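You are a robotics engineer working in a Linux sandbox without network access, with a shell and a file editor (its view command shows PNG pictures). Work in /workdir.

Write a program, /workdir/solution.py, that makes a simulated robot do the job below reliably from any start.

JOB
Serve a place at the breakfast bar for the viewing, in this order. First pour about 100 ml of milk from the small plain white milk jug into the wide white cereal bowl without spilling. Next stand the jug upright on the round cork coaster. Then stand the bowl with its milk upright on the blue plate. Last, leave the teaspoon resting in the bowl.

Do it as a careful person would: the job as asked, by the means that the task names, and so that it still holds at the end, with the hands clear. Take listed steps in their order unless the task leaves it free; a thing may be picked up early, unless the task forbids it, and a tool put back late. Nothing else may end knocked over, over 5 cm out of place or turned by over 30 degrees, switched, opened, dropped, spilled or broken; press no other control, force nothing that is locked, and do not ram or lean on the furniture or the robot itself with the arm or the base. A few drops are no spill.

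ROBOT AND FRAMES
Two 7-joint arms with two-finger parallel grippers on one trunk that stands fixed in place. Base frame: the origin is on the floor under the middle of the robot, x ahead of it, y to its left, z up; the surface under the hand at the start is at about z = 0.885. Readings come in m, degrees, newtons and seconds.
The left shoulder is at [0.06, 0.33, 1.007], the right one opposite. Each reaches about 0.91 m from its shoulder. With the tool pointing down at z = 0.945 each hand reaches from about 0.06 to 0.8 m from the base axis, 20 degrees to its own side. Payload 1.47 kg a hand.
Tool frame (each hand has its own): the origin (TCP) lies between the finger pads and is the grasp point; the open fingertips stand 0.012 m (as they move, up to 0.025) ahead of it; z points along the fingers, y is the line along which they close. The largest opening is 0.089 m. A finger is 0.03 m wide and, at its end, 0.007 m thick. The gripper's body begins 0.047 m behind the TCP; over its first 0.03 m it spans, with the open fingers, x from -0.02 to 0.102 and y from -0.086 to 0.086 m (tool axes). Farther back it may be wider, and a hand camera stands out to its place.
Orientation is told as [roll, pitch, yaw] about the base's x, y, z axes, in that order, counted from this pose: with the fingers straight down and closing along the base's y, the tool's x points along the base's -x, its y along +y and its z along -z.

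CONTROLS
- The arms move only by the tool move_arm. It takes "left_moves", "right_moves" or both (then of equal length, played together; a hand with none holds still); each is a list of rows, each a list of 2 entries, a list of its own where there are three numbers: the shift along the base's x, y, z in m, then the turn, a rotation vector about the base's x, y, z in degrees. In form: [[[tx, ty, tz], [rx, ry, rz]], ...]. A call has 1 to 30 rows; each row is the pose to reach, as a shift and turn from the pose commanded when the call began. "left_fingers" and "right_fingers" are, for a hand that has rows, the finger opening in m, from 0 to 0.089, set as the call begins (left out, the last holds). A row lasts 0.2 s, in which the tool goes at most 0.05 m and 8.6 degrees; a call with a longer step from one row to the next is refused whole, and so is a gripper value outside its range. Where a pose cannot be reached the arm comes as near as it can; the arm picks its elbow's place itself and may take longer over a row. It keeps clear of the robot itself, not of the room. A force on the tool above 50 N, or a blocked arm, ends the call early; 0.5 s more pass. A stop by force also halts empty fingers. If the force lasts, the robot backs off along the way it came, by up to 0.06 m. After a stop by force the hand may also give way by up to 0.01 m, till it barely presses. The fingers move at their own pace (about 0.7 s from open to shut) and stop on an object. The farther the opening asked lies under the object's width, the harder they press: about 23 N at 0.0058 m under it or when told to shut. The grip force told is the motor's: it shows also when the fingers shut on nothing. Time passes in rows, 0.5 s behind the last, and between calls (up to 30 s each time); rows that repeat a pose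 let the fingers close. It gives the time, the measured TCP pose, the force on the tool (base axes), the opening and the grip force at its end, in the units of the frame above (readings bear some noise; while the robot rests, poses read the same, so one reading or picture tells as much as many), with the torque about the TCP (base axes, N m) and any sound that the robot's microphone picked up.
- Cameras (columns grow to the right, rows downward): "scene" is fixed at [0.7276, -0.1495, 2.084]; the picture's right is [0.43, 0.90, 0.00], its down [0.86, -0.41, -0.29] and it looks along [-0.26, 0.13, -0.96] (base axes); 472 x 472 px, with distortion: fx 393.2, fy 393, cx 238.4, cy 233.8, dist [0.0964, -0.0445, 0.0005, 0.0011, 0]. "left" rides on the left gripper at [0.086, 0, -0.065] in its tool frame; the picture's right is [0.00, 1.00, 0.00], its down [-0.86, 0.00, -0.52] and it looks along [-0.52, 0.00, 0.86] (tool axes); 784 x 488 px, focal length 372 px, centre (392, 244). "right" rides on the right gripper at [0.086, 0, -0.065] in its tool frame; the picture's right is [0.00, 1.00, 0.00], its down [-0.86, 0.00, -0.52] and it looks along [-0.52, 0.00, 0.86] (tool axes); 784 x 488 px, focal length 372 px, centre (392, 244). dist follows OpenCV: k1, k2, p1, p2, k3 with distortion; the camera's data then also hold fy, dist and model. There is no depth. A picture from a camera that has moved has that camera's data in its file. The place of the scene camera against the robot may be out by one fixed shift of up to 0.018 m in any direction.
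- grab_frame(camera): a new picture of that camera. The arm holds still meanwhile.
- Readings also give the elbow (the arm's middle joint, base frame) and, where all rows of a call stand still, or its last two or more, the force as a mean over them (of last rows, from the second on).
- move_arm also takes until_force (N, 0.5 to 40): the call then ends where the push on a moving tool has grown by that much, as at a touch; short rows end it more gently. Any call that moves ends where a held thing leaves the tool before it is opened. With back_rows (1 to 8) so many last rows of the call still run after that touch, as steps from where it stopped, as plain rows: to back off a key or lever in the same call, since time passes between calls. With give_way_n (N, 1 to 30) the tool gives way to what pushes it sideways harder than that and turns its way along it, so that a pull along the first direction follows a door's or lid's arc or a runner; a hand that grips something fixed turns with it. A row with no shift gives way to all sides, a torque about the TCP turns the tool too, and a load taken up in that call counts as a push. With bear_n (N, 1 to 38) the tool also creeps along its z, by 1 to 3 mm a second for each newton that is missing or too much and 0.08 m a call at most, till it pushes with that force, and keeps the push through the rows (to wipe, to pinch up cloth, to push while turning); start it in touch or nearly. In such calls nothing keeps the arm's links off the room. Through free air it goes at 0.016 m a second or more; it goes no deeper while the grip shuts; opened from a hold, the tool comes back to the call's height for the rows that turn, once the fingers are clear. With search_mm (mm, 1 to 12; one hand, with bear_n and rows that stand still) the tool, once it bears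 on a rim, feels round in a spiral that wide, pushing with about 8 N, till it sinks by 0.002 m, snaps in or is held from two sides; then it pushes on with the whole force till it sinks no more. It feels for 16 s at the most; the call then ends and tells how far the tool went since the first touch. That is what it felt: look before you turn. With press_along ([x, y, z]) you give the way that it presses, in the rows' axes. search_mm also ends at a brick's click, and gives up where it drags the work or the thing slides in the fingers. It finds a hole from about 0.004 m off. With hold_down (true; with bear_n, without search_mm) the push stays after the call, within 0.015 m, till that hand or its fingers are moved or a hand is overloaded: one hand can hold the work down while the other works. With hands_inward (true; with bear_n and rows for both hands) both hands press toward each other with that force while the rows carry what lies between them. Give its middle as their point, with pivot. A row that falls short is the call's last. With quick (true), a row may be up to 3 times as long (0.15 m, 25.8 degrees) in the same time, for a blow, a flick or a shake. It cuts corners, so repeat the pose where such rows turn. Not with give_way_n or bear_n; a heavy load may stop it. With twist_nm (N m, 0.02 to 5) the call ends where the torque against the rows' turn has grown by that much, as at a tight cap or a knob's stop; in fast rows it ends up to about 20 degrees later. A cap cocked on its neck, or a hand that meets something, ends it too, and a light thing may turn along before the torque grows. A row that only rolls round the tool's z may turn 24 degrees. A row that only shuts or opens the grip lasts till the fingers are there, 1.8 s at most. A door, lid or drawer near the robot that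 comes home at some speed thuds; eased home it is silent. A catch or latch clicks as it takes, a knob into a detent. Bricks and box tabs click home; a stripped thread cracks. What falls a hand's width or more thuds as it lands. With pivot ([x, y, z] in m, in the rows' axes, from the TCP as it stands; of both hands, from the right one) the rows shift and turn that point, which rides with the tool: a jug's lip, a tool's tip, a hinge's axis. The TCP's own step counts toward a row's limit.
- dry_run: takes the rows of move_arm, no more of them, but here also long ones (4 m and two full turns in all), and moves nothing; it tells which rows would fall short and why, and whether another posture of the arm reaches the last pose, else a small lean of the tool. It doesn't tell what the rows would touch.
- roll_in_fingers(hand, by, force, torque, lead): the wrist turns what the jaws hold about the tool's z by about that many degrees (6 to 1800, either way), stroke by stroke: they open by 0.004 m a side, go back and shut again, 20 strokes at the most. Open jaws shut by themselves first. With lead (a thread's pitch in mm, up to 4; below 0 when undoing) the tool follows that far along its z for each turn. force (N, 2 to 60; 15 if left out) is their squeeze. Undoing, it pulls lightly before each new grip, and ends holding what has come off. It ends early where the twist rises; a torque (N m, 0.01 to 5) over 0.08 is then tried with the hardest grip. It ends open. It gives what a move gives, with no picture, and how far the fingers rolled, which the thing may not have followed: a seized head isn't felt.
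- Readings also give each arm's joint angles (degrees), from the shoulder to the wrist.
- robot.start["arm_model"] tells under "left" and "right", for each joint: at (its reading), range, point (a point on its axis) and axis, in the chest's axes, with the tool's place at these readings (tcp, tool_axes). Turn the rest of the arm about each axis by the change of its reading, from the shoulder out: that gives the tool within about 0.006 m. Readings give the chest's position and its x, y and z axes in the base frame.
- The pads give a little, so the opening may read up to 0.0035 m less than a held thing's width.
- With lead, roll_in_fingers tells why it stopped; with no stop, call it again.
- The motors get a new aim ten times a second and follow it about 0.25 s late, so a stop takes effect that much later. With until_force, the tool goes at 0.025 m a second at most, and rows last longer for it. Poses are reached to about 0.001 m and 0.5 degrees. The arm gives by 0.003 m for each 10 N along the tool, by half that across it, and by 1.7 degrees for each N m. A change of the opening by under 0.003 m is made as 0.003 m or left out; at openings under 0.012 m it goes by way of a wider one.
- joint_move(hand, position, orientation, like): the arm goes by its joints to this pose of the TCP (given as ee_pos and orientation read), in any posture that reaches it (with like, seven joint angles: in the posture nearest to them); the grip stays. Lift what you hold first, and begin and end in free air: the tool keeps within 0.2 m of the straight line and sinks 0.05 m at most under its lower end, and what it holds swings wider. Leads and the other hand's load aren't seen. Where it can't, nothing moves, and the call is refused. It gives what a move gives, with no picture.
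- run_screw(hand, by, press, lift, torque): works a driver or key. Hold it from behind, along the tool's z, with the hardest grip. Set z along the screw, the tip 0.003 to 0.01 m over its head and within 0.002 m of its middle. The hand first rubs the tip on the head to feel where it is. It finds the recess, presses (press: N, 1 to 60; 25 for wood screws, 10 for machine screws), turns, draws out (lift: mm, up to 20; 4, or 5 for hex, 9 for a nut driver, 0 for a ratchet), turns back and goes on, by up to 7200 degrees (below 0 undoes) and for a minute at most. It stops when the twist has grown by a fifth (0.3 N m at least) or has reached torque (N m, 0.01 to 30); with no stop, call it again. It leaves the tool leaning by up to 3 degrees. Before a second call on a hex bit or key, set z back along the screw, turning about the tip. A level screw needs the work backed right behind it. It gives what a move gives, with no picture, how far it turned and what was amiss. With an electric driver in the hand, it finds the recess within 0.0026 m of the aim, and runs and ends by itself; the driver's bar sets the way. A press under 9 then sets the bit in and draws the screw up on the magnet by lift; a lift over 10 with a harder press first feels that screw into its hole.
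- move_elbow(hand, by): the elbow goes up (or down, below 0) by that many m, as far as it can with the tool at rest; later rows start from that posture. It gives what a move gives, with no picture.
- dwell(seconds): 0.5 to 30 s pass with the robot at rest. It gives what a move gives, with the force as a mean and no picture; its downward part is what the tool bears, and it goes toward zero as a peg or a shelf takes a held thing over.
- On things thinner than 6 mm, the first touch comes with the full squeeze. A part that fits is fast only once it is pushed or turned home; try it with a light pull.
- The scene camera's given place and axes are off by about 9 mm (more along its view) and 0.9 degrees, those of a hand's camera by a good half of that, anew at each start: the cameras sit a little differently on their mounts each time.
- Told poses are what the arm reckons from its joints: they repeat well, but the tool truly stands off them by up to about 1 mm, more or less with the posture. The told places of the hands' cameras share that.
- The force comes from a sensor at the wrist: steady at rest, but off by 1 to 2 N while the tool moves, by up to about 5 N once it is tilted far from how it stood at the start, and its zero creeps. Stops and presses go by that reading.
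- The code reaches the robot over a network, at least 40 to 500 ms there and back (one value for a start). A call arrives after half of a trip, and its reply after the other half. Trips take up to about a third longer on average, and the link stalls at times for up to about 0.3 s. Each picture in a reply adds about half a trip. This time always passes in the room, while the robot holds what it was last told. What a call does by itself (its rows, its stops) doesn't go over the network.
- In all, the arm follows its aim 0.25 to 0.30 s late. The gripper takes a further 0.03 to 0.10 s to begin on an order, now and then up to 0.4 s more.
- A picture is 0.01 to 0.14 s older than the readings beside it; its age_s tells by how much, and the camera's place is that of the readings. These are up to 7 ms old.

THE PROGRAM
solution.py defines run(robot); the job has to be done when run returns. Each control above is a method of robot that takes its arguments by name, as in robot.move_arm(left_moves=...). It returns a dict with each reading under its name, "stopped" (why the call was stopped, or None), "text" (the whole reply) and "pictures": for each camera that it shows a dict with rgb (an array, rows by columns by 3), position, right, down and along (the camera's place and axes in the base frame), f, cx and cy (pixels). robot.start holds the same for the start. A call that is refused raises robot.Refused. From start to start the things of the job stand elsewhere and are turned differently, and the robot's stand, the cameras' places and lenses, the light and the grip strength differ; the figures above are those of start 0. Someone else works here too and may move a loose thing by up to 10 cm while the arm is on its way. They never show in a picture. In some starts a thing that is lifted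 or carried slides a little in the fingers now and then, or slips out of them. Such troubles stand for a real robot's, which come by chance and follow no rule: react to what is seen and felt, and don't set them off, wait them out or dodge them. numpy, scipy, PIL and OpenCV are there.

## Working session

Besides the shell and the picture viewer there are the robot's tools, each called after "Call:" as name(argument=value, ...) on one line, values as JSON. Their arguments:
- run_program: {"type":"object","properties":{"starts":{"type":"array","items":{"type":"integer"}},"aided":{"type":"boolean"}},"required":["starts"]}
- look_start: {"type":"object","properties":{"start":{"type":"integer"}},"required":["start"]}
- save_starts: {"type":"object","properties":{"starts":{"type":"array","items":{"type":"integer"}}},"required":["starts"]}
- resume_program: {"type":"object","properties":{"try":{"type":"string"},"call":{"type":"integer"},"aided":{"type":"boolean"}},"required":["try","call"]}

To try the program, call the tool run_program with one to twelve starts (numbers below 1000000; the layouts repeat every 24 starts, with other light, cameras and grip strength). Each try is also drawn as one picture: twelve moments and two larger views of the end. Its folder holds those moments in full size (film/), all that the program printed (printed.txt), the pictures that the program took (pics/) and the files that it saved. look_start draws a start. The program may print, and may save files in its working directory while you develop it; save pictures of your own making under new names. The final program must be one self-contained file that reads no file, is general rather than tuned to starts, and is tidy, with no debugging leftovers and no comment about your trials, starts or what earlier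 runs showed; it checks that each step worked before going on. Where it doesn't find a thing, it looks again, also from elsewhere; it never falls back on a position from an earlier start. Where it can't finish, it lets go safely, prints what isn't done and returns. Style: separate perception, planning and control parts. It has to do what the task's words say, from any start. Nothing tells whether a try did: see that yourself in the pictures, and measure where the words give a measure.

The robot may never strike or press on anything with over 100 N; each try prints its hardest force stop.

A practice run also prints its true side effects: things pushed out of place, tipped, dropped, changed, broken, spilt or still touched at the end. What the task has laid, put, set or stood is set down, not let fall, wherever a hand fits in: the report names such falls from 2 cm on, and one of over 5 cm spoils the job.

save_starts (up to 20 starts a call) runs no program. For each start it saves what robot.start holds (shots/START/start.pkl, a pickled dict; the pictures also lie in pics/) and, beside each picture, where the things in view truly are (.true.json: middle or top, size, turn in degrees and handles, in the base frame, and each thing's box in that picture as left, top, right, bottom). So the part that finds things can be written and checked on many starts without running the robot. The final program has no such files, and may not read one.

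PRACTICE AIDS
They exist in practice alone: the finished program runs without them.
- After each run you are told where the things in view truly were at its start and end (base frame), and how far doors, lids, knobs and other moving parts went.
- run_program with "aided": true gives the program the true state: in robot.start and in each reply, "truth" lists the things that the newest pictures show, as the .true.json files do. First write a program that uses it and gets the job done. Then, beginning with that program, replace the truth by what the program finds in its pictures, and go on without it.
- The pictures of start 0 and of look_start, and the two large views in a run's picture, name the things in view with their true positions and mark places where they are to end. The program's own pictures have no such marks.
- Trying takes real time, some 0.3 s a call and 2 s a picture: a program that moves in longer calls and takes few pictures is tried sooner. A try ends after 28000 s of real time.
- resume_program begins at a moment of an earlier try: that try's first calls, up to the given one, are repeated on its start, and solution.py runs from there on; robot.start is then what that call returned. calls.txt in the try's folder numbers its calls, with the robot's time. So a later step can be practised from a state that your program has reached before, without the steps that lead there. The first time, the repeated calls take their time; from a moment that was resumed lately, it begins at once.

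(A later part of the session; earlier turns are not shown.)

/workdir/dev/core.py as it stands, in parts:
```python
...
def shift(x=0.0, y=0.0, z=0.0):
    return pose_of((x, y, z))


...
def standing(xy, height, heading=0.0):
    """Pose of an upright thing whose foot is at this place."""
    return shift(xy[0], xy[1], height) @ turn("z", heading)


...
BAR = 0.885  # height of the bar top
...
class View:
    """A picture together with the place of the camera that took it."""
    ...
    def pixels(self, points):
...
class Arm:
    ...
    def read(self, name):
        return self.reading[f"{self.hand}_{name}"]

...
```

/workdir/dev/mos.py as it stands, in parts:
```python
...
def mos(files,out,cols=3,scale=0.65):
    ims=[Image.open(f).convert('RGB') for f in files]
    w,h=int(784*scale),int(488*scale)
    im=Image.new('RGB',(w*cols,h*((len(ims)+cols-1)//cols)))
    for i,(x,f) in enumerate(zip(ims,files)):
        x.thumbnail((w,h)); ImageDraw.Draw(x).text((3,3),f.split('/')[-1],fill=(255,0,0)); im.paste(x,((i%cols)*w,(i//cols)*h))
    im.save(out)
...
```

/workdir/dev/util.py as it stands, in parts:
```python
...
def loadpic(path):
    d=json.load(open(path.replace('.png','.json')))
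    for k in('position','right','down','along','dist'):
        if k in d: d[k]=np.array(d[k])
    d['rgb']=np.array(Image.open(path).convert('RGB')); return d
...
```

```bash
cd /workdir/dev; cat p5_control.py p6_job.py
```

```text
# =============================================================================
# Control
# =============================================================================

OPEN = 0.089  # widest opening of the fingers
LOFT = 1.14  # height from which an empty hand swings freely
ROW_TIME, MOST_ROWS = 0.2, 30


class Setback(Exception):
    """Something went wrong that another attempt may mend."""


class OutOfSight(Setback):
    """A thing isn't near where it was last seen."""


class OutOfReach(Setback):
    """An arm can't take a pose."""

    def __init__(self, hand, pose):
        super().__init__(f"the {hand} arm can't reach {np.round(pose[:3, 3], 2)}")
        self.hand, self.pose = hand, pose


def eased(count):
    """Shares of a way, row by row, that start and end gently."""
    return (1 - np.cos(np.linspace(0, np.pi, count + 1)[1:])) / 2


class Arm:
    """One arm with its gripper and its camera."""

    def __init__(self, robot, hand):
        self.robot, self.hand = robot, hand
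        self.chain = Chain(robot.start, hand)
        self.reading = robot.start
        self.mount = Sighting(np.eye(4), 0.0)  # how the camera sits, and how surely that is known

    def read(self, name):
        return self.reading[f"{self.hand}_{name}"]

    @property
    def pose(self):
        rotation = Rotation.from_euler("xyz", self.read("orientation"), degrees=True)
        return pose_of(self.read("ee_pos"), rotation.as_matrix() @ TOOL_DOWN)

    @property
    def gap(self):
        return self.read("finger_gap")

    def rows(self, poses):
        now = self.pose
        turns = Rotation.from_matrix(poses[:, :3, :3] @ now[:3, :3].T).as_rotvec(degrees=True)
        return {f"{self.hand}_moves": np.stack([poses[:, :3, 3] - now[:3, 3], turns], 1).tolist()}

    def check_reach(self, poses):
        if "fall short" in self.robot.dry_run(**self.rows(poses))["text"]:
            raise OutOfReach(self.hand, poses[-1])

    def follow(self, poses, until_force=None):
        """Run through poses, one a row; tells whether the force asked for ended that early."""
        options = {"until_force": until_force} if until_force else {}
        self.reading = self.robot.move_arm(**self.rows(poses), **options)
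        stopped = self.reading["stopped"]
        if stopped and "as much as was asked" in stopped:
            return True
        if stopped:
            raise Setback(stopped)
        if np.linalg.norm(self.pose[:3, 3] - poses[-1, :3, 3]) > 0.008 or turned_by(self.pose, poses[-1]) > 4:
            raise OutOfReach(self.hand, poses[-1])
        return False

    def glide(self, goal, speed=0.18, spin=35.0, until_force=None):
        """Go smoothly to a pose; speed and spin are the peak rates a second."""
        way = self.chain.arc(self.pose, goal)
        marks = way(np.linspace(0, 1, 13))
        length = np.linalg.norm(np.diff(marks[:, :3, 3], axis=0), axis=1).max() * 12
        angle = max(turned_by(a, b) for a, b in zip(marks, marks[1:])) * 12
        rows = max(3, np.pi / 2 * max(length / speed, angle / spin) / ROW_TIME)
        legs = int(np.ceil(rows / MOST_ROWS))
        if length > 0.1 or angle > 15:
            self.check_reach(marks[1:])
        shares = eased(int(np.ceil(rows / legs)))
        return any(self.follow(way((leg + shares) / legs), until_force) for leg in range(legs))

    def swing(self, goal):
        """Go by the joints to a pose in free air, and there take the arm's natural posture."""
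        like = np.degrees(self.chain.postures(goal[None])[0][0])
        orientation = Rotation.from_matrix(goal[:3, :3] @ TOOL_DOWN).as_euler("xyz", degrees=True)
        try:
            self.reading = self.robot.joint_move(hand=self.hand, position=goal[:3, 3].tolist(),
                                                 orientation=orientation.tolist(), like=like.tolist())
        except self.robot.Refused:
            self.glide(goal)
        else:
            if self.reading["stopped"]:
                raise Setback(self.reading["stopped"])

    def fingers(self, opening):
        if abs(opening - self.gap) > 0.002:
            self.reading = self.robot.move_arm(**{f"{self.hand}_moves": [[[0, 0, 0], [0, 0, 0]]] * 5,
                                                  f"{self.hand}_fingers": opening})

    def weight(self):
        """What the tool bears now, against a zero that creeps."""
        self.reading = self.robot.dwell(seconds=0.6)
        return -self.read("mean force")[2]

    def view(self):
        """A new view from the hand, the fingers left out of it."""
        picture = self.robot.grab_frame(camera=self.hand)["pictures"][self.hand]
        if self.gap > OPEN - 0.001:
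            self.mount = max(self.mount, calibrate_camera(View(picture), self.pose), key=lambda s: s.score)
        view = View(picture, self.mount.pose)
        for finger in finger_hulls(self.gap):
            view.hide(moved(self.pose, finger))
        return view


# =============================================================================
# The job
# =============================================================================

MILK = 100.0  # ml to pour
LOOKING_TILT = 20.0  # tilt of the jug at which the bowl shows past it
SEARCH = 0.14  # how far from its last place a thing is looked for
ATTEMPTS = 6

# How a thing is handled: its grips, the opening to come and go with, and the
# least and the greatest gap of the fingers on it.
Kind = namedtuple("Kind", "name grips opening gaps")
JUG = Kind("jug", jug_grips(), OPEN, (0.054, 0.074))
BOWL = Kind("bowl", bowl_grips(), 0.04, (0.003, 0.022))
SPOON = Kind("spoon", spoon_grips(), 0.03, (0.002, 0.014))


class Server:
    """Does the job step by step, with a look before and after each."""

    def __init__(self, robot):
        self.robot = robot
        self.arms = {hand: Arm(robot, hand) for hand in ("left", "right")}
        self.planner = Planner({hand: arm.chain for hand, arm in self.arms.items()})
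        self.layout = None
        self.parked = set()
        self.load, self.hold = None, None  # the kind of thing in a hand, and how it is held
        self.room = JUG_HOLDS[0]  # the most milk that can still be in the jug
        self.poured = 0.0

    @property
    def holder(self):
        return self.arms[self.hold.hand]

    # --- Moving an empty hand ---

    def rise(self, arm):
        if arm.pose[2, 3] < LOFT - 0.01:
            arm.glide(self.planner.raised(arm.hand, arm.pose, LOFT), speed=0.22)

    def park(self, arm):
        if arm.hand not in self.parked:
            self.rise(arm)
            arm.swing(parking_pose(arm.chain))
            self.parked.add(arm.hand)

    def travel(self, arm, goal):
        """Bring an empty, open hand to a pose from above, the other arm out of its way."""
        for other in self.arms.values():
            if other is not arm:
                self.park(other)
        self.parked.discard(arm.hand)
        self.rise(arm)
        arm.fingers(OPEN)
        if goal[2, 3] < LOFT:
            arm.swing(self.planner.raised(arm.hand, goal, LOFT))
            arm.glide(goal, speed=0.22)
        else:
            arm.swing(goal)

    # --- Looking ---

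    def survey(self):
        """Find the job's things and whatever else is on the bar; from more places while one is missing."""
        views, found = [], {}
        for side_step in (0.0, 0.15, -0.15):
            for arm in self.arms.values():
                for pose in survey_poses(arm.chain, side_step):
                    self.travel(arm, pose)
                    views.append(arm.view())
            found = find_all(views)
            if len(found) < len(FINDERS):
                self.park(self.arms["right"])
                scene = View(self.robot.grab_frame(camera="scene")["pictures"]["scene"])
                found = {**find_all([scene]), **found}
            if len(found) == len(FINDERS):
                self.layout = Layout(found, *map_bar(views, found))
                return
        raise OutOfSight("can't find the " + " and the ".join(set(FINDERS) - set(found)))

    def look(self, arm):
        """A view from a hand; what the hand holds is measured in it and then left out."""
        view = arm.view()
        if self.load:
            self.feel_load()
            self.hold = self.hold._replace(grip=refit_grip(view, self.load.name, arm.pose, self.hold.grip))
            view.hide(moved(arm.pose @ inv(self.hold.grip), HULLS[self.load.name]))
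        return view

    def spot(self, view, name):
        """Note where a view shows a thing near its last place; tells whether it does."""
        last = self.layout.poses[name]
        sighting = FINDERS[name](view, last[:2, 3], SEARCH, last[2, 3])
        if sighting:
            self.layout.poses[name] = sighting.pose
        return sighting is not None

    def locate(self, arm, name):
        """Find a thing from where the hand is, or else from higher up; tells whether it had stayed."""
        last = self.layout.poses[name]
        if self.spot(self.look(arm), name):
            return is_near(self.layout.poses[name], last)
        arm.glide(self.planner.raised(arm.hand, arm.pose, arm.pose[2, 3] + 0.1))
        if self.spot(self.look(arm), name):
            return False
        raise OutOfSight(f"the {name} isn't where it was")

    # --- Taking, carrying and setting down ---

    def feel_load(self):
        low, high = self.load.gaps
        if not low < self.holder.gap < high:
            raise Setback(f"the {self.load.name} isn't in the fingers")

    def pick(self, kind, hold):
        """Take a thing up; False if it stands otherwise than the hold was chosen for."""
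        arm, poses = self.arms[hold.hand], self.layout.poses
        self.travel(arm, poses[kind.name] @ hold.grip @ shift(z=-FAR_LOOK))
        if not self.locate(arm, kind.name):
            return False
        arm.glide(poses[kind.name] @ hold.grip @ shift(z=-NEAR_LOOK))
        if not self.locate(arm, kind.name):
            return False
        arm.fingers(kind.opening)
        arm.glide(poses[kind.name] @ hold.grip @ shift(z=-NEAR_LOOK + 0.005))
        for back in (NEAR_LOOK / 2, -0.006 if kind is SPOON else 0.0):
            seen = poses[kind.name]
            grasp = seen @ hold.grip
            touched = arm.glide(grasp @ shift(z=-back), until_force=3.0)
            blocked = touched and np.linalg.norm((arm.pose - grasp)[:3, 3]) > 0.008
            if not self.spot(self.look(arm), kind.name) or not is_near(poses[kind.name], seen) or blocked:
                arm.glide(arm.pose @ shift(z=back - NEAR_LOOK), speed=0.08)
                return False
        if touched:
            arm.glide(shift(z=0.0025) @ arm.pose)
        arm.fingers(0.0)
        self.load, self.hold = kind, hold._replace(grip=inv(poses[kind.name]) @ arm.pose)
        self.feel_load()
        arm.glide(shift(z=LIFT) @ arm.pose, speed=0.05)
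        self.look(arm)
        return True

    def take(self, kind, aim_for):
        """Get a thing into a hand that can do what it is wanted for; gives the poses for that."""
        for _ in range(2 * ATTEMPTS):
            aim = aim_for(self.layout)
            handling = self.planner.handling(kind, self.layout, aim, self.hold)
            if handling is None:
                raise Setback(f"no way to handle the {kind.name}")
            if self.load or self.pick(kind, handling.hold):
                if handling.stopover is None:
                    return aim.goals[handling.goal]
                self.stand_at(handling.stopover)
        raise Setback(f"can't get hold of the {kind.name}")

    def carry(self, goal):
        """Bring the load to a pose, level and no higher than the things on its way need."""
        arm, planner = self.holder, self.planner
        end = goal @ self.hold.grip
        if apart(arm.pose, end) > 0.03 or turned_by(arm.pose, end) > 20:
            height = planner.carrying_height(self.hold, arm.pose, end, self.layout.all_posts(self.load.name))
            for pose in (planner.raised(arm.hand, arm.pose, height), planner.raised(arm.hand, end, height)):
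                if not np.allclose(pose, arm.pose, atol=0.003):
                    arm.glide(pose)
                    self.feel_load()
        if not np.allclose(end, arm.pose, atol=0.001):
            arm.glide(end, speed=0.12)
        self.feel_load()

    def set_down(self, goal, force=3.0):
        """Lower the load from just over a pose until it stands, then let go and draw back."""
        arm = self.holder
        end = goal @ self.hold.grip
        for _ in range(4):
            before = arm.pose
            if not arm.glide(shift(z=-0.015) @ end, until_force=force):
                arm.glide(shift(z=LIFT) @ end)
                raise OutOfSight(f"nothing bears the {self.load.name}")
            if min(arm.pose[2, 3] - end[2, 3], before[2, 3] - arm.pose[2, 3]) < 0.004:
                break
        self.layout.poses[self.load.name] = goal
        self.let_go()

    def stand_at(self, pose):
        self.carry(shift(z=LIFT) @ pose)
        self.set_down(pose)

    def let_go(self):
        arm, kind = self.holder, self.load
        arm.fingers(kind.opening)
        self.load = self.hold = None
        arm.glide(arm.pose @ shift(z=-NEAR_LOOK), speed=0.1)
        arm.fingers(OPEN)
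        arm.glide(self.planner.raised(arm.hand, arm.pose @ shift(z=-0.03), arm.pose[2, 3] + 0.06))

    def put_aside(self):
        """Stand the load on the nearest bare place that its arm reaches."""
        pose = self.planner.resting_place(self.load.name, self.layout, self.hold, self.holder.pose)
        if pose is None:
            raise Setback(f"no place to put the {self.load.name} down")
        self.stand_at(pose)

    # --- The steps ---

    def tip(self, heading, start, end):
        """Tilt the jug about its lip, over the bowl."""
        count = int(np.clip(abs(end - start) / 3.2, 6, MOST_ROWS))
        poses = np.array([pouring(self.layout.poses["bowl"], heading, start + (end - start) * share)
                          for share in eased(count)]) @ self.hold.grip
        if end > start:
            self.holder.check_reach(poses)
        self.holder.follow(poses)

    def pour(self):
        """Tip the jug a little further each time, and measure the milk in the bowl in between."""
        heading = None
        for _ in range(3 * ATTEMPTS):
            if heading is None:
                upright = self.take(JUG, aim_to_pour)[0]
                self.carry(upright)
                if not self.locate(self.holder, "bowl"):
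                    continue
                heading = heading_of(upright)
                self.tip(heading, 0, LOOKING_TILT)
            last, view = self.layout.poses["bowl"], self.look(self.holder)
            if not (self.spot(view, "bowl") and is_near(self.layout.poses["bowl"], last)):
                self.level_load()
                heading = None
                continue
            self.poured = milk_in(view, self.layout.poses["bowl"])
            if self.poured > MILK - 7 or self.room < -10:
                self.tip(heading, LOOKING_TILT, 0)
                if self.poured > MILK - 15:
                    return
                break
            room = self.room - min(MILK - self.poured, 60)
            tilt = np.interp(-room, np.negative(JUG_HOLDS), JUG_TILTS)
            self.tip(heading, LOOKING_TILT, tilt)
            self.room = room
            self.holder.weight()
            self.robot.dwell(seconds=2.0)
            self.tip(heading, tilt, LOOKING_TILT)
            self.holder.weight()
        raise Setback(f"the bowl holds {self.poured:.0f} ml")

    def stand_on(self, kind, base, aim_for, behind):
        """Stand a thing on the middle of a base, seen from so far behind first."""
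        for _ in range(ATTEMPTS):
            goal, above = self.take(kind, aim_for)
            arm, planned = self.holder, self.layout.poses[base]
            self.carry(self.planner.vantage(self.hold, goal, behind))
            if not self.locate(arm, base):
                continue
            seen = self.layout.poses[base]
            goal, above = (shift(*(seen - planned)[:2, 3]) @ pose for pose in (goal, above))
            self.carry(above)
            if self.spot(self.look(arm), base) and not is_near(self.layout.poses[base], seen):
                continue
            self.carry(above)
            self.set_down(goal)
            view = self.look(arm)
            self.spot(view, base)
            if not self.spot(view, kind.name):
                self.locate(arm, kind.name)
            if apart(self.layout.poses[kind.name], self.layout.poses[base]) < 0.024:
                return
        raise Setback(f"the {kind.name} isn't on the {base}")

    def stand_jug(self):
        self.stand_on(JUG, "coaster", aim_at_coaster, 0.09)

    def stand_bowl(self):
        self.stand_on(BOWL, "plate", aim_at_plate, 0.0)

    def leave_spoon(self):
        for _ in range(ATTEMPTS):
            resting, above = self.take(SPOON, aim_into_bowl)
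            arm, planned = self.holder, self.layout.poses["bowl"]
            self.carry(above)
            if not self.locate(arm, "bowl"):
                continue
            resting = shift(*(self.layout.poses["bowl"] - planned)[:2, 3]) @ resting
            arm.glide(shift(z=0.04) @ resting @ self.hold.grip)
            self.feel_load()
            self.set_down(resting, force=1.5)
            view = self.look(arm)
            if self.spot(view, "bowl") and shows_spoon_in(view, self.layout.poses["bowl"]):
                return
            raise OutOfSight("the spoon doesn't show in the bowl")
        raise Setback("the bowl doesn't stay in its place")

    # --- Setbacks ---

    def level_load(self):
        """Turn the load upright where it is."""
        arm = self.holder
        pose = arm.pose @ inv(self.hold.grip)
        if tilt_of(pose) > 5:
            upright = standing(pose[:2, 3], pose[2, 3] + 0.01, bearing(pose[:3, 1]) - 90)
            arm.glide(upright @ self.hold.grip)

    def recover(self, setback):
        """Come to a state from which a step can begin anew."""
        if isinstance(setback, OutOfReach):
            self.planner.shunned.append((setback.hand, setback.pose))
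        if self.load:
            self.holder.weight()
            low, high = self.load.gaps
            if low < self.holder.gap < high:
                self.level_load()
            else:
                self.let_go()
        if isinstance(setback, OutOfSight):
            if self.load:
                self.put_aside()
            self.survey()

    def attempt(self, step):
        """Try a step until it has worked; gives the last setback if it never does."""
        setback = None
        for _ in range(ATTEMPTS):
            try:
                if setback:
                    self.recover(setback)
                if self.layout is None:
                    self.survey()
                step()
                return None
            except (Setback, self.robot.Refused) as error:
                setback = error
                print(f"Setback: {error}")
        return setback

    def withdraw(self):
        """Put down what is still held, and take both hands clear."""
        if self.load:
            self.level_load()
            self.put_aside()
        for arm in self.arms.values():
            self.park(arm)


def run(robot):
    server = Server(robot)
    steps = [("pour the milk into the bowl", server.pour),
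             ("stand the jug on the coaster", server.stand_jug),
             ("stand the bowl on the plate", server.stand_bowl),
             ("leave the spoon in the bowl", server.leave_spoon)]
    while steps and server.attempt(steps[0][1]) is None:
        steps.pop(0)
    if server.attempt(server.withdraw):
        print("Not done: take the hands clear")
    for text, _ in steps:
        print(f"Not done: {text}")
    if not steps:
        print(f"Done, with about {server.poured:.0f} ml of milk in the bowl")
```

```bash
cd /workdir/dev; cat w_dev.py util.py mos.py t_hand.py; ls /workdir /workdir/runs /workdir/runs/009_start52; cat /workdir/runs/009_start52/printed.txt
```

```text
# ---- development wrapper ----
import pickle as _pk, time as _time
np.set_printoptions(precision=4, suppress=True, linewidth=170)
_NAMES = {"jug": "milk jug", "bowl": "cereal bowl", "coaster": "coaster", "plate": "side plate", "spoon": "teaspoon"}
_S = {"truth": {}, "n": 0, "log": [], "clock": 0, "calls": 0}
_run = run


class _Proxy:
    def __init__(s, r):
        s._r = r; s.start = r.start; s.Refused = r.Refused
    def __getattr__(s, k):
        f = getattr(s._r, k)
        def g(**a):
            _S["calls"] += 1
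            try:
                r = f(**a)
            except s.Refused as e:
                print("   REFUSED", k, str(e)[:300]); raise
            _S["clock"] = r.get("clock", _S["clock"])
            if k == "grab_frame":
                _S["n"] += 1
                _S["truth"] = {t["name"]: t for t in r.get("truth", []) if "size" in t}
            if k == "dry_run" and "fall short" in r["text"]:
                print("   DRY", r["text"][:400])
            if r.get("stopped") and "as much as was asked" not in r["stopped"]:
                print("   STOPPED", r["stopped"][:300])
            for l in r["text"].split("\n"):
                if "sound" in l or "heard" in l: print("   ", _S["clock"], l[:200])
            return r
        return g


def _true_pose(name, t):
    if name == "jug":
        return standing(t["centre"], t["foot_top_z"][0], t["yaw"] + 180) @ shift(0.016)
    return standing(t["centre"], BAR if name in ("plate", "coaster") else t["foot_top_z"][0], t["yaw"] if name == "spoon" else 0)


_vinit = View.__init__
def _v(self, picture, correction=np.eye(4)):
    _vinit(self, picture, correction); self.n = _S["n"]; self.truth = _S["truth"]; self.corr = correction
View.__init__ = _v


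def _rec(kind, view, *args, out=None):
    _S["log"].append(dict(kind=kind, n=view.n, corr=view.corr, clear=cv2.imencode(".png", view.clear)[1], args=args, truth=view.truth, out=out))


def _fmt(p):
    return f"({p[0,3]:.4f},{p[1,3]:.4f},{p[2,3]:.3f}) h{heading_of(p):.0f}"


def _wrap_finder(name, f):
    def g(view, centre, half, foot):
        t = view.truth.get(_NAMES[name]); T = _true_pose(name, t) if t else None
        if USE_TRUTH:
            r = Sighting(T, 1.0) if t and np.abs(T[:2, 3] - centre).max() < half else None
        else:
            r = f(view, centre, half, foot)
        _rec(name, view, np.array(centre), half, foot, out=r and tuple(r))
        if half < 0.5 or (r and not USE_TRUTH):
            print(f"   [{_S['calls']}] pic{view.n} {name}:", f"{_fmt(r.pose)} s{r.score:.2f} d{np.linalg.norm(r.pose[:2,3]-centre)*1000:.0f}" if r else None,
                  f"err {(r.pose-T)[:3,3]*1000} {wrapped(heading_of(r.pose)-heading_of(T)):.0f}" if r and t and not USE_TRUTH else "")
        return r
    return g


for _k in FINDERS:
    FINDERS[_k] = _wrap_finder(_k, FINDERS[_k])

_milk = milk_in
def milk_in(view, bowl):
    v = _milk(view, bowl); _rec("milk", view, bowl, out=v); print(f"   pic{view.n} MILK {v:.1f}", np.array(getattr(_milk, "last", getattr(milk_in, "last", 0)))); return v
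_refit = refit_grip
def refit_grip(view, name, tool, grip):
    g = _refit(view, name, tool, grip); _rec("grip", view, name, tool, grip, out=g)
    d = inv(grip) @ g; t = view.truth.get(_NAMES[name])
    print(f"   pic{view.n} grip {name} change {d[:3,3]*1000} {Rotation.from_matrix(d[:3,:3]).as_rotvec(degrees=True).round(1)} tilt {tilt_of(tool@inv(g)):.0f} z {(tool@inv(g))[2,3]:.3f}", (t["tilt"], t["foot_top_z"]) if t else "")
    return g
_sp = shows_spoon_in
def shows_spoon_in(view, bowl):
    r = _sp(view, bowl); _rec("inbowl", view, bowl, out=r); print(f"   pic{view.n} spoon in bowl", r); return r
_map = map_bar
def map_bar(views, poses):
    r = _map(views, poses); _S["log"].append(dict(kind="map", ns=[v.n for v in views], poses=dict(poses))); print("   map", len(r[0]), len(r[1])); return r

_handling = Planner.handling
def _h(self, kind, layout, aim, held=None):
    p = _handling(self, kind, layout, aim, held)
    if p:
        z = p.hold.grip[:3, 2]
        print(f"[{_S['calls']}] t={_S['clock']:.0f} PLAN {kind.name} {p.hold.hand} pitch {-np.degrees(np.arcsin(z[2])):.0f} skew {bearing(z):.0f}",
              "stop " + _fmt(p.stopover) if p.stopover is not None else "goal " + _fmt(aim.goals[p.goal][0]))
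    return p
Planner.handling = _h

_fingers = Arm.fingers
def _f(self, opening):
    if opening == 0: _S["w0"] = self.weight() if WEIGH else 0
    _fingers(self, opening)
    if opening == 0: print(f"   [{_S['calls']}] shut gap {self.gap:.4f} force {self.read('finger_force')} F {self.read('force')} z {self.pose[2,3]:.4f}")
Arm.fingers = _f
_pick = Server.pick
def _p(self, kind, hold):
    r = _pick(self, kind, hold)
    if r and WEIGH: print(f"   WEIGHT up {kind.name} {self.holder.weight() - _S['w0']:.2f} gap {self.holder.gap}")
    return r
Server.pick = _p
_sd = Server.set_down
def _s(self, goal, force=3.0):
    arm = self.holder; name = self.load.name; w = arm.weight() if WEIGH else 0; _S["end"] = goal @ self.hold.grip; _S["w1"] = w
    _sd(self, goal, force)
Server.set_down = _s
_lg = Server.let_go
def _l(self):
    arm = self.holder; kind = self.load
    if "end" in _S: print(f"   [{_S['calls']}] release {kind.name} dz {(arm.pose[2,3]-_S['end'][2,3])*1000:.1f} gap {arm.gap}")
    if WEIGH and "end" in _S:
        arm.fingers(kind.opening); print(f"   WEIGHT down {kind.name} {_S['w1'] - arm.weight():.2f}")
    _S.pop("end", None); _lg(self)
Server.let_go = _l
_carry = Planner.carrying_height
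def _c(self, hold, start, goal, posts):
    h = _carry(self, hold, start, goal, posts); print(f"   carry foot height {h - hold.grip[2,3] - BAR:.3f}"); return h
Planner.carrying_height = _c


def run(robot):
    t0 = _time.process_time()
    try:
        _run(_Proxy(robot))
    finally:
        _pk.dump(_S["log"], open("log.pkl", "wb"))
        print(f"clock {_S['clock']} calls {_S['calls']} pics {_S['n']} cpu {_time.process_time()-t0:.0f}")
import json,numpy as np,cv2
from PIL import Image
def loadpic(path):
    d=json.load(open(path.replace('.png','.json')))
    for k in('position','right','down','along','dist'):
        if k in d: d[k]=np.array(d[k])
    d['rgb']=np.array(Image.open(path).convert('RGB')); return d
def proj(c,P):
    d=np.asarray(P)-c['position']; z=d@c['along']; x=d@c['right']/z; y=d@c['down']/z
    if 'dist' in c:
        k1,k2,p1,p2,k3=c['dist']; r=x*x+y*y; g=1+k1*r+k2*r*r+k3*r**3
        x,y=x*g+2*p1*x*y+p2*(r+2*x*x),y*g+p1*(r+2*y*y)+2*p2*x*y
    return np.stack([c['f']*x+c['cx'],c.get('fy',c['f'])*y+c['cy']],-1)
def rect(c,o,u,v,ur,vr,res=0.0002,grid=0.01):
    U,V=np.meshgrid(np.arange(ur[0],ur[1],res),np.arange(vr[1],vr[0],-res))
    px=proj(c,np.array(o)+U[...,None]*np.array(u)+V[...,None]*np.array(v)).astype(np.float32)-0.5
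    im=cv2.remap(c['rgb'],px[...,0],px[...,1],cv2.INTER_CUBIC)
    lo,hi=np.percentile(im,[3,99]); im=np.clip((im-lo)*255/(hi-lo),0,255).astype(np.uint8).copy()
    if grid:
        for a in np.arange(np.ceil(ur[0]/grid),ur[1]/grid):
            for b in np.arange(np.ceil(vr[0]/grid),vr[1]/grid):
                x=int(round((a*grid-ur[0])/res)); y=int(round((vr[1]-b*grid)/res))
                cv2.drawMarker(im,(x,y),(255,0,0) if a and b else (0,255,0),cv2.MARKER_CROSS,7,1)
    return im
import sys,glob
from PIL import Image,ImageDraw
def mos(files,out,cols=3,scale=0.65):
    ims=[Image.open(f).convert('RGB') for f in files]
    w,h=int(784*scale),int(488*scale)
    im=Image.new('RGB',(w*cols,h*((len(ims)+cols-1)//cols)))
    for i,(x,f) in enumerate(zip(ims,files)):
        x.thumbnail((w,h)); ImageDraw.Draw(x).text((3,3),f.split('/')[-1],fill=(255,0,0)); im.paste(x,((i%cols)*w,(i//cols)*h))
    im.save(out)
if __name__=='__main__':
    mos(sys.argv[4:],'/workdir/pics/'+sys.argv[1],int(sys.argv[2]),float(sys.argv[3]))
exec(open('p0_head.py').read()+open('p1_view.py').read()+open('p2_find.py').read())
import pickle,json,time,sys
np.set_printoptions(precision=4,suppress=True,linewidth=150)
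def toolpose(d,h): return pose_of(d[h+'_ee_pos'],Rotation.from_euler('xyz',d[h+'_orientation'],degrees=True).as_matrix()@TOOL_DOWN)
def truth(s):
    T={}
    for c in ['left','right','scene']:
        for t in json.load(open(f'../shots/{s}/pics/000_{c}.true.json'))['things']:
            if 'size' in t: T[t['name']]=t
    return T
if __name__=='__main__':
  err={0:[],1:[]}
  for s in range(40):
    d=pickle.load(open(f'../shots/{s}/start.pkl','rb')); T=truth(s)
    for h in('left','right'):
        t0=time.time(); c=calibrate_camera(View(d['pictures'][h]),toolpose(d,h)); o=f'{s} {h} {c.score:.2f} {c.pose[:3,3]*1000} {time.time()-t0:.2f}s'
        for k,corr in enumerate((np.eye(4),c.pose)):
            v=View(d['pictures'][h],corr)
            for n,f in (('side plate',find_plate),('coaster',find_coaster),('cereal bowl',lambda *a:find_bowls(*a)[0])):
                p=np.array(T[n]['centre']); px=v.pixels(p)
                if not(100<px[0]<684 and 60<px[1]<290): continue
                r=f(v,p[:2]+.02,0.12)
                if r is None: o+=f' {n} NONE'; continue
                e=(r.pose[:2,3]-p[:2])*1000; err[k].append(e)
                if k: o+=f' | {n} {e.round(1)} {r.score:.2f}'
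        print(o)
  for k in err: print(np.median(err[k],0),np.median(np.abs(err[k]),0))
/workdir:
dev
pics
runs
shots
solution.py
start0
tools_dump.py

/workdir/runs:
003_start2
004_start12
005_start9
006_start9
007_start9
008_start48
008_start51
009_start48
009_start49
009_start50
009_start52
009_start54
009_start55

/workdir/runs/009_start52:
calls.txt
film
film.png
log.pkl
pics
printed.txt
solution.py
   map 0 2800
[10] t=21 PLAN jug right pitch 33 skew 150 stop (0.6000,-0.1000,0.885) h-45
   [13] pic5 jug: (0.9219,-0.2305,0.885) h-139 s1.00 d0 
   [15] pic6 jug: (0.9219,-0.2305,0.885) h-139 s1.00 d0 
   [18] pic7 jug: (0.9219,-0.2305,0.885) h-139 s1.00 d0 
   [20] pic8 jug: (0.9219,-0.2305,0.885) h-139 s1.00 d0 
   [22] shut gap 0.0615 force 28.1 F [-0.2, -0.2, 0.6] z 0.9848
   pic9 grip jug change [ 0. -0.  0.] [ 0. -0.  0.] tilt 0 z 0.910 (0, [0.91, 1.011])
   WEIGHT up jug 4.19 gap 0.0615
   carry foot height 0.028
   [31] release jug dz 0.5 gap 0.0615
   WEIGHT down jug 3.62
[35] t=65 PLAN jug left pitch 43 skew 0 goal (0.2785,0.0100,0.978) h-30
   [40] pic10 jug: (0.6003,-0.1003,0.885) h-45 s1.00 d0 
   [42] pic11 jug: (0.6003,-0.1003,0.885) h-45 s1.00 d0 
   [45] pic12 jug: (0.6003,-0.1003,0.885) h-45 s1.00 d0 
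   [47] pic13 jug: (0.6003,-0.1003,0.885) h-45 s1.00 d0 
   [49] shut gap 0.0629 force 28.5 F [0.2, 0.5, -0.2] z 0.9741
   pic14 grip jug change [0. 0. 0.] [-0. -0.  0.] tilt 0 z 0.911 (0, [0.91, 1.01])
   WEIGHT up jug 3.82 gap 0.0629
   carry foot height 0.093
   pic15 grip jug change [0. 0. 0.] [-0. -0.  0.] tilt 0 z 0.978 (3, [0.965, 1.072])
   [57] pic15 bowl: (0.3270,-0.0180,0.885) h0 s1.00 d0 
   pic16 grip jug change [0. 0. 0.] [-0. -0.  0.] tilt 20 z 0.973 (6, [0.954, 1.066])
   [60] pic16 bowl: (0.3270,-0.0180,0.885) h0 s1.00 d0 
   pic16 MILK 0.0 [0.0596 0.0527]
   pic17 grip jug change [0. 0. 0.] [-0. -0.  0.] tilt 20 z 0.972 (8, [0.948, 1.063])
   [67] pic17 bowl: (0.3270,-0.0180,0.885) h0 s1.00 d0 
   pic17 MILK 0.0 [0.0632 0.0563]
   pic18 grip jug change [0. 0. 0.] [-0. -0.  0.] tilt 20 z 0.973 (14, [0.942, 1.068])
   [74] pic18 bowl: (0.3270,-0.0180,0.885) h0 s1.00 d0 
   pic18 MILK 0.0 [0.0662 0.0351]
   pic19 grip jug change [0. 0. 0.] [-0. -0.  0.] tilt 20 z 0.972 (14, [0.941, 1.067])
   [81] pic19 bowl: (0.3270,-0.0170,0.885) h0 s1.00 d1 
   pic19 MILK 0.0 [0.112  0.0351]
   pic20 grip jug change [0. 0. 0.] [-0. -0.  0.] tilt 20 z 0.973 (14, [0.941, 1.065])
   [88] pic20 bowl: (0.3220,-0.0130,0.885) h0 s1.00 d6 
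   pic20 MILK 0.0 [0.1426 0.0351]
Setback: the bowl holds 0 ml
[90] t=166 PLAN jug left pitch 43 skew 0 goal (0.2735,0.0150,0.978) h-30
   pic21 grip jug change [0. 0. 0.] [-0. -0.  0.] tilt 0 z 0.978 (14, [0.95, 1.078])
   [92] pic21 bowl: (0.3220,-0.0130,0.885) h0 s1.00 d0 
   pic22 grip jug change [0. 0. 0.] [-0. -0.  0.] tilt 20 z 0.973 (5, [0.952, 1.063])
   [95] pic22 bowl: (0.3220,-0.0130,0.885) h0 s1.00 d0 
   pic22 MILK 0.0 [0.0607 0.0498]
Setback: the bowl holds 0 ml
[97] t=176 PLAN jug left pitch 43 skew 0 goal (0.2735,0.0150,0.978) h-30
   pic23 grip jug change [0. 0. 0.] [-0. -0.  0.] tilt 0 z 0.979 (14, [0.952, 1.078])
   [99] pic23 bowl: (0.3220,-0.0130,0.885) h0 s1.00 d0 
   pic24 grip jug change [0. 0. 0.] [-0. -0.  0.] tilt 20 z 0.972 (6, [0.951, 1.063])
   [102] pic24 bowl: (0.3220,-0.0130,0.885) h0 s1.00 d0 
   pic24 MILK 0.0 [0.0574 0.0465]
Setback: the bowl holds 0 ml
[104] t=186 PLAN jug left pitch 43 skew 0 goal (0.2735,0.0150,0.978) h-30
   pic25 grip jug change [0. 0. 0.] [-0. -0.  0.] tilt 0 z 0.978 (13, [0.952, 1.077])
   [106] pic25 bowl: (0.3220,-0.0130,0.885) h0 s1.00 d0 
   pic26 grip jug change [0. 0. 0.] [-0. -0.  0.] tilt 20 z 0.973 (6, [0.953, 1.064])
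   [109] pic26 bowl: (0.3220,-0.0130,0.885) h0 s1.00 d0 
   pic26 MILK 0.0 [0.0581 0.0574]
Setback: the bowl holds 0 ml
[111] t=196 PLAN jug left pitch 43 skew 0 goal (0.2735,0.0150,0.978) h-30
   pic27 grip jug change [0. 0. 0.] [-0. -0.  0.] tilt 0 z 0.978 (13, [0.952, 1.077])
   [113] pic27 bowl: (0.3220,-0.0130,0.885) h0 s1.00 d0 
   pic28 grip jug change [0. 0. 0.] [-0. -0.  0.] tilt 20 z 0.973 (6, [0.952, 1.064])
   [116] pic28 bowl: (0.3220,-0.0130,0.885) h0 s1.00 d0 
   pic28 MILK 0.0 [0.059  0.0482]
Setback: the bowl holds 0 ml
[118] t=205 PLAN jug left pitch 43 skew 0 goal (0.2735,0.0150,0.978) h-30
   pic29 grip jug change [0. 0. 0.] [-0. -0.  0.] tilt 0 z 0.978 (13, [0.952, 1.078])
   [120] pic29 bowl: (0.3220,-0.0130,0.885) h0 s1.00 d0 
   pic30 grip jug change [0. 0. 0.] [-0. -0.  0.] tilt 20 z 0.973 (6, [0.952, 1.063])
   [123] pic30 bowl: (0.3220,-0.0130,0.885) h0 s1.00 d0 
   pic30 MILK 0.0 [0.0587 0.0556]
Setback: the bowl holds 0 ml
   carry foot height 0.093
   [130] release jug dz 14.7 gap 0.0612
   WEIGHT down jug 3.87
Not done: pour the milk into the bowl
Not done: stand the jug on the coaster
Not done: stand the bowl on the plate
Not done: leave the spoon in the bowl
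clock 237.3 calls 136 pics 30 cpu 21
```

```bash
cd /workdir; ls runs/009_start52/pics | head -80 | tr '\n' ' '; python3 - <<'E'
import glob,sys
sys.path.insert(0,'/workdir/dev')
from mos import mos
f=sorted(glob.glob('/workdir/runs/009_start52/pics/*.png'))
f=[x for x in f if '/000_' not in x]
mos([f[i-1] for i in (9,13,14,15,16,17,18,20,21)],'/workdir/pics/a.png',3,0.65)
E
sed -n 45,75p runs/009_start52/calls.txt | cut -c1-200
```

```text
000_left.json 000_left.png 000_right.json 000_right.png 000_scene.json 000_scene.png 004_left.json 004_left.png 006_left.json 006_left.png 010_right.json 010_right.png 013_right.json 013_right.png 017_right.json 017_right.png 019_right.json 019_right.png 023_right.json 023_right.png 025_right.json 025_right.png 031_right.json 031_right.png 051_left.json 051_left.png 053_left.json 053_left.png 057_left.json 057_left.png 059_left.json 059_left.png 064_left.json 064_left.png 072_left.json 072_left.png 075_left.json 075_left.png 084_left.json 084_left.png 093_left.json 093_left.png 101_left.json 101_left.png 110_left.json 110_left.png 115_left.json 115_left.png 118_left.json 118_left.png 123_left.json 123_left.png 126_left.json 126_left.png 131_left.json 131_left.png 134_left.json 134_left.png 138_left.json 138_left.png 142_left.json 142_left.png 146_left.json 146_left.png 149_left.json 149_left.png 45 85.0 s grab_frame
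46 87.6 s move_arm
47 87.9 s grab_frame
48 90.0 s dwell
49 92.2 s move_arm
50 93.8 s move_arm
51 94.0 s grab_frame
52 95.6 s dwell
53 97.2 s move_arm
54 97.5 s dry_run
55 101.5 s move_arm
56 102.9 s move_arm
57 103.1 s grab_frame
58 103.6 s dry_run
59 105.6 s move_arm
60 105.9 s grab_frame
61 106.7 s dry_run
62 109.1 s move_arm
63 110.5 s dwell
64 113.2 s dwell
65 115.6 s move_arm
66 117.0 s dwell
67 117.3 s grab_frame
68 118.0 s dry_run
69 121.2 s move_arm
70 122.6 s dwell
71 125.4 s dwell
72 128.6 s move_arm
73 130.0 s dwell
74 130.2 s grab_frame
75 131.0 s dry_run
```

View /workdir/pics/a.png

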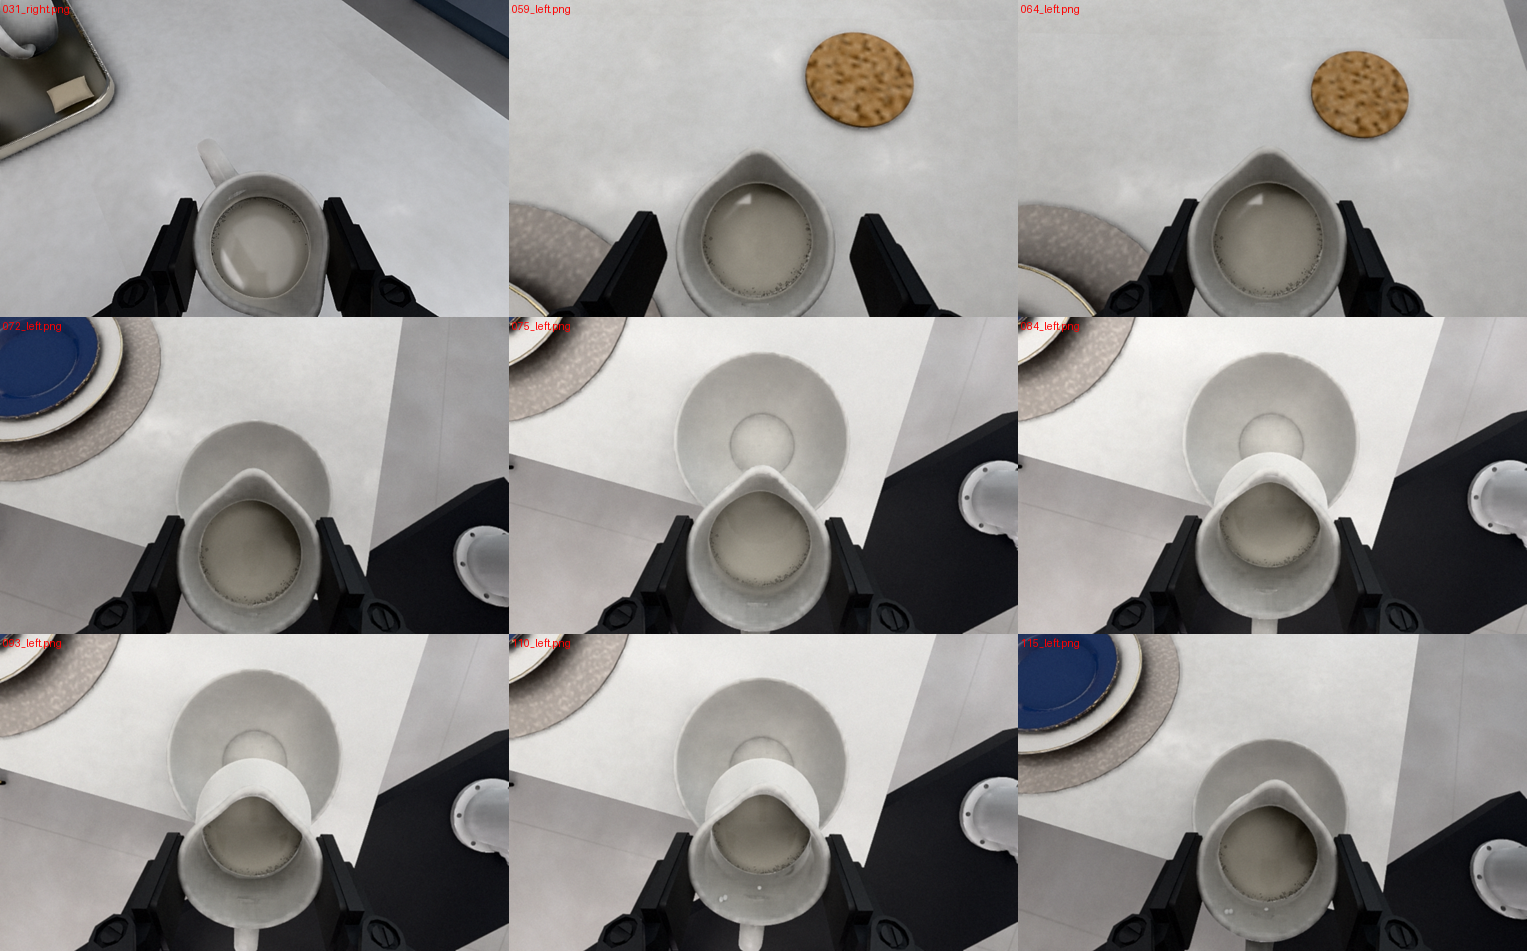

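```bash
cd /workdir/dev; cat > ds.py <<'E'
import glob,pickle,os,sys,time,json
import numpy as np,cv2
from util import loadpic
NAMES = {"jug": "milk jug", "bowl": "cereal bowl", "coaster": "coaster", "plate": "side plate", "spoon": "teaspoon"}
def load_core():
    g={}
    exec(''.join(open(f'/workdir/dev/{p}.py').read() for p in ['p0_head','p1_view','p2_find','p3_plan','p4_plan']),g); return g
globals().update(load_core())
np.set_printoptions(precision=4,suppress=True,linewidth=170)
def pics(run):
    return [x for x in sorted(glob.glob(run+'/pics/*.png'),key=lambda p:int(os.path.basename(p).split('_')[0])) if '/000_' not in x]
def entries(pattern='*',kinds=None):
    for run in sorted(glob.glob('/workdir/runs/'+pattern)):
        if not os.path.exists(run+'/log.pkl'): continue
        P=pics(run)
        for e in pickle.load(open(run+'/log.pkl','rb')):
            if kinds and e['kind'] not in kinds: continue
            e['run']=run; e['name']=os.path.basename(run)
            if 'n' in e:
                if e['n']>len(P): continue
                e['file']=P[e['n']-1]
            yield e
def view_of(e):
    v=View(loadpic(e['file']),e['corr']); v.clear=cv2.imdecode(e['clear'],0); v.file=e['file']; return v
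def true_pose(name,t):
    if name == "jug":
        return standing(t["centre"], t["foot_top_z"][0], t["yaw"] + 180) @ shift(0.016)
    return standing(t["centre"], BAR if name in ("plate", "coaster") else t["foot_top_z"][0], t["yaw"] if name == "spoon" else 0)
def draw(v,items,file=None):
    im=cv2.cvtColor(loadpic(v.file)['rgb'],cv2.COLOR_RGB2BGR).copy()
    im[v.clear==0]=im[v.clear==0]//2+np.array([40,0,0],np.uint8)
    for pts,col in items:
        for p in v.pixels(pts): cv2.circle(im,(int(round(p[0]*8)),int(round(p[1]*8))),8,col,-1,cv2.LINE_AA,3)
    return im
def sheet(ims,out,cols=3,scale=0.65):
    ims=[cv2.resize(i,None,fx=scale,fy=scale,interpolation=cv2.INTER_AREA) for i in ims]
    h=max(i.shape[0] for i in ims); w=max(i.shape[1] for i in ims)
    S=np.zeros((h*((len(ims)+cols-1)//cols),w*cols,3),np.uint8)
    for k,i in enumerate(ims):
        if i.ndim==2: i=cv2.cvtColor(i,cv2.COLOR_GRAY2BGR)
        S[k//cols*h:k//cols*h+i.shape[0],k%cols*w:k%cols*w+i.shape[1]]=i
    cv2.imwrite('/workdir/pics/'+out,S)
E
python3 - <<'E'
import sys; sys.path.insert(0,'/workdir/dev')
from ds import *
from mos import mos
import collections
print(collections.Counter((e['name'],e['kind']) for e in entries()))
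f=[]
for r in ('009_start48','009_start54','009_start55'): f+=pics('/workdir/runs/'+r)[:4]
mos(f,'/workdir/pics/a.png',4,0.62)
E
```

```text
Counter({('008_start48', 'bowl'): 20, ('009_start52', 'bowl'): 20, ('009_start52', 'grip'): 18, ('008_start48', 'grip'): 17, ('009_start48', 'bowl'): 16, ('009_start49', 'bowl'): 16, ('009_start50', 'bowl'): 16, ('009_start54', 'bowl'): 16, ('009_start55', 'bowl'): 16, ('008_start51', 'bowl'): 14, ('008_start51', 'grip'): 14, ('009_start54', 'grip'): 14, ('009_start55', 'grip'): 14, ('009_start48', 'grip'): 13, ('009_start49', 'grip'): 13, ('009_start50', 'grip'): 13, ('009_start54', 'jug'): 13, ('009_start55', 'jug'): 13, ('009_start52', 'jug'): 12, ('009_start54', 'spoon'): 11, ('008_start48', 'milk'): 10, ('009_start52', 'milk'): 10, ('008_start51', 'jug'): 9, ('008_start51', 'spoon'): 9, ('009_start48', 'jug'): 9, ('009_start49', 'jug'): 9, ('009_start50', 'jug'): 9, ('009_start48', 'spoon'): 8, ('009_start49', 'spoon'): 8, ('009_start50', 'spoon'): 8, ('009_start55', 'spoon'): 8, ('008_start51', 'coaster'): 7, ('008_start51', 'plate'): 7, ('009_start48', 'coaster'): 7, ('009_start48', 'plate'): 7, ('009_start49', 'coaster'): 7, ('009_start49', 'plate'): 7, ('009_start50', 'coaster'): 7, ('009_start50', 'plate'): 7, ('009_start54', 'coaster'): 7, ('009_start54', 'plate'): 7, ('009_start55', 'coaster'): 7, ('009_start55', 'plate'): 7, ('008_start48', 'jug'): 6, ('008_start48', 'coaster'): 4, ('008_start48', 'plate'): 4, ('008_start48', 'spoon'): 4, ('008_start51', 'milk'): 4, ('009_start48', 'milk'): 4, ('009_start49', 'milk'): 4, ('009_start50', 'milk'): 4, ('009_start52', 'coaster'): 4, ('009_start52', 'plate'): 4, ('009_start52', 'spoon'): 4, ('009_start54', 'milk'): 4, ('009_start55', 'milk'): 4, ('008_start48', 'map'): 1, ('008_start51',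 'map'): 1, ('008_start51', 'inbowl'): 1, ('009_start48', 'map'): 1, ('009_start48', 'inbowl'): 1, ('009_start49', 'map'): 1, ('009_start49', 'inbowl'): 1, ('009_start50', 'map'): 1, ('009_start50', 'inbowl'): 1, ('009_start52', 'map'): 1, ('009_start54', 'map'): 1, ('009_start54', 'inbowl'): 1, ('009_start55', 'map'): 1, ('009_start55', 'inbowl'): 1})
```

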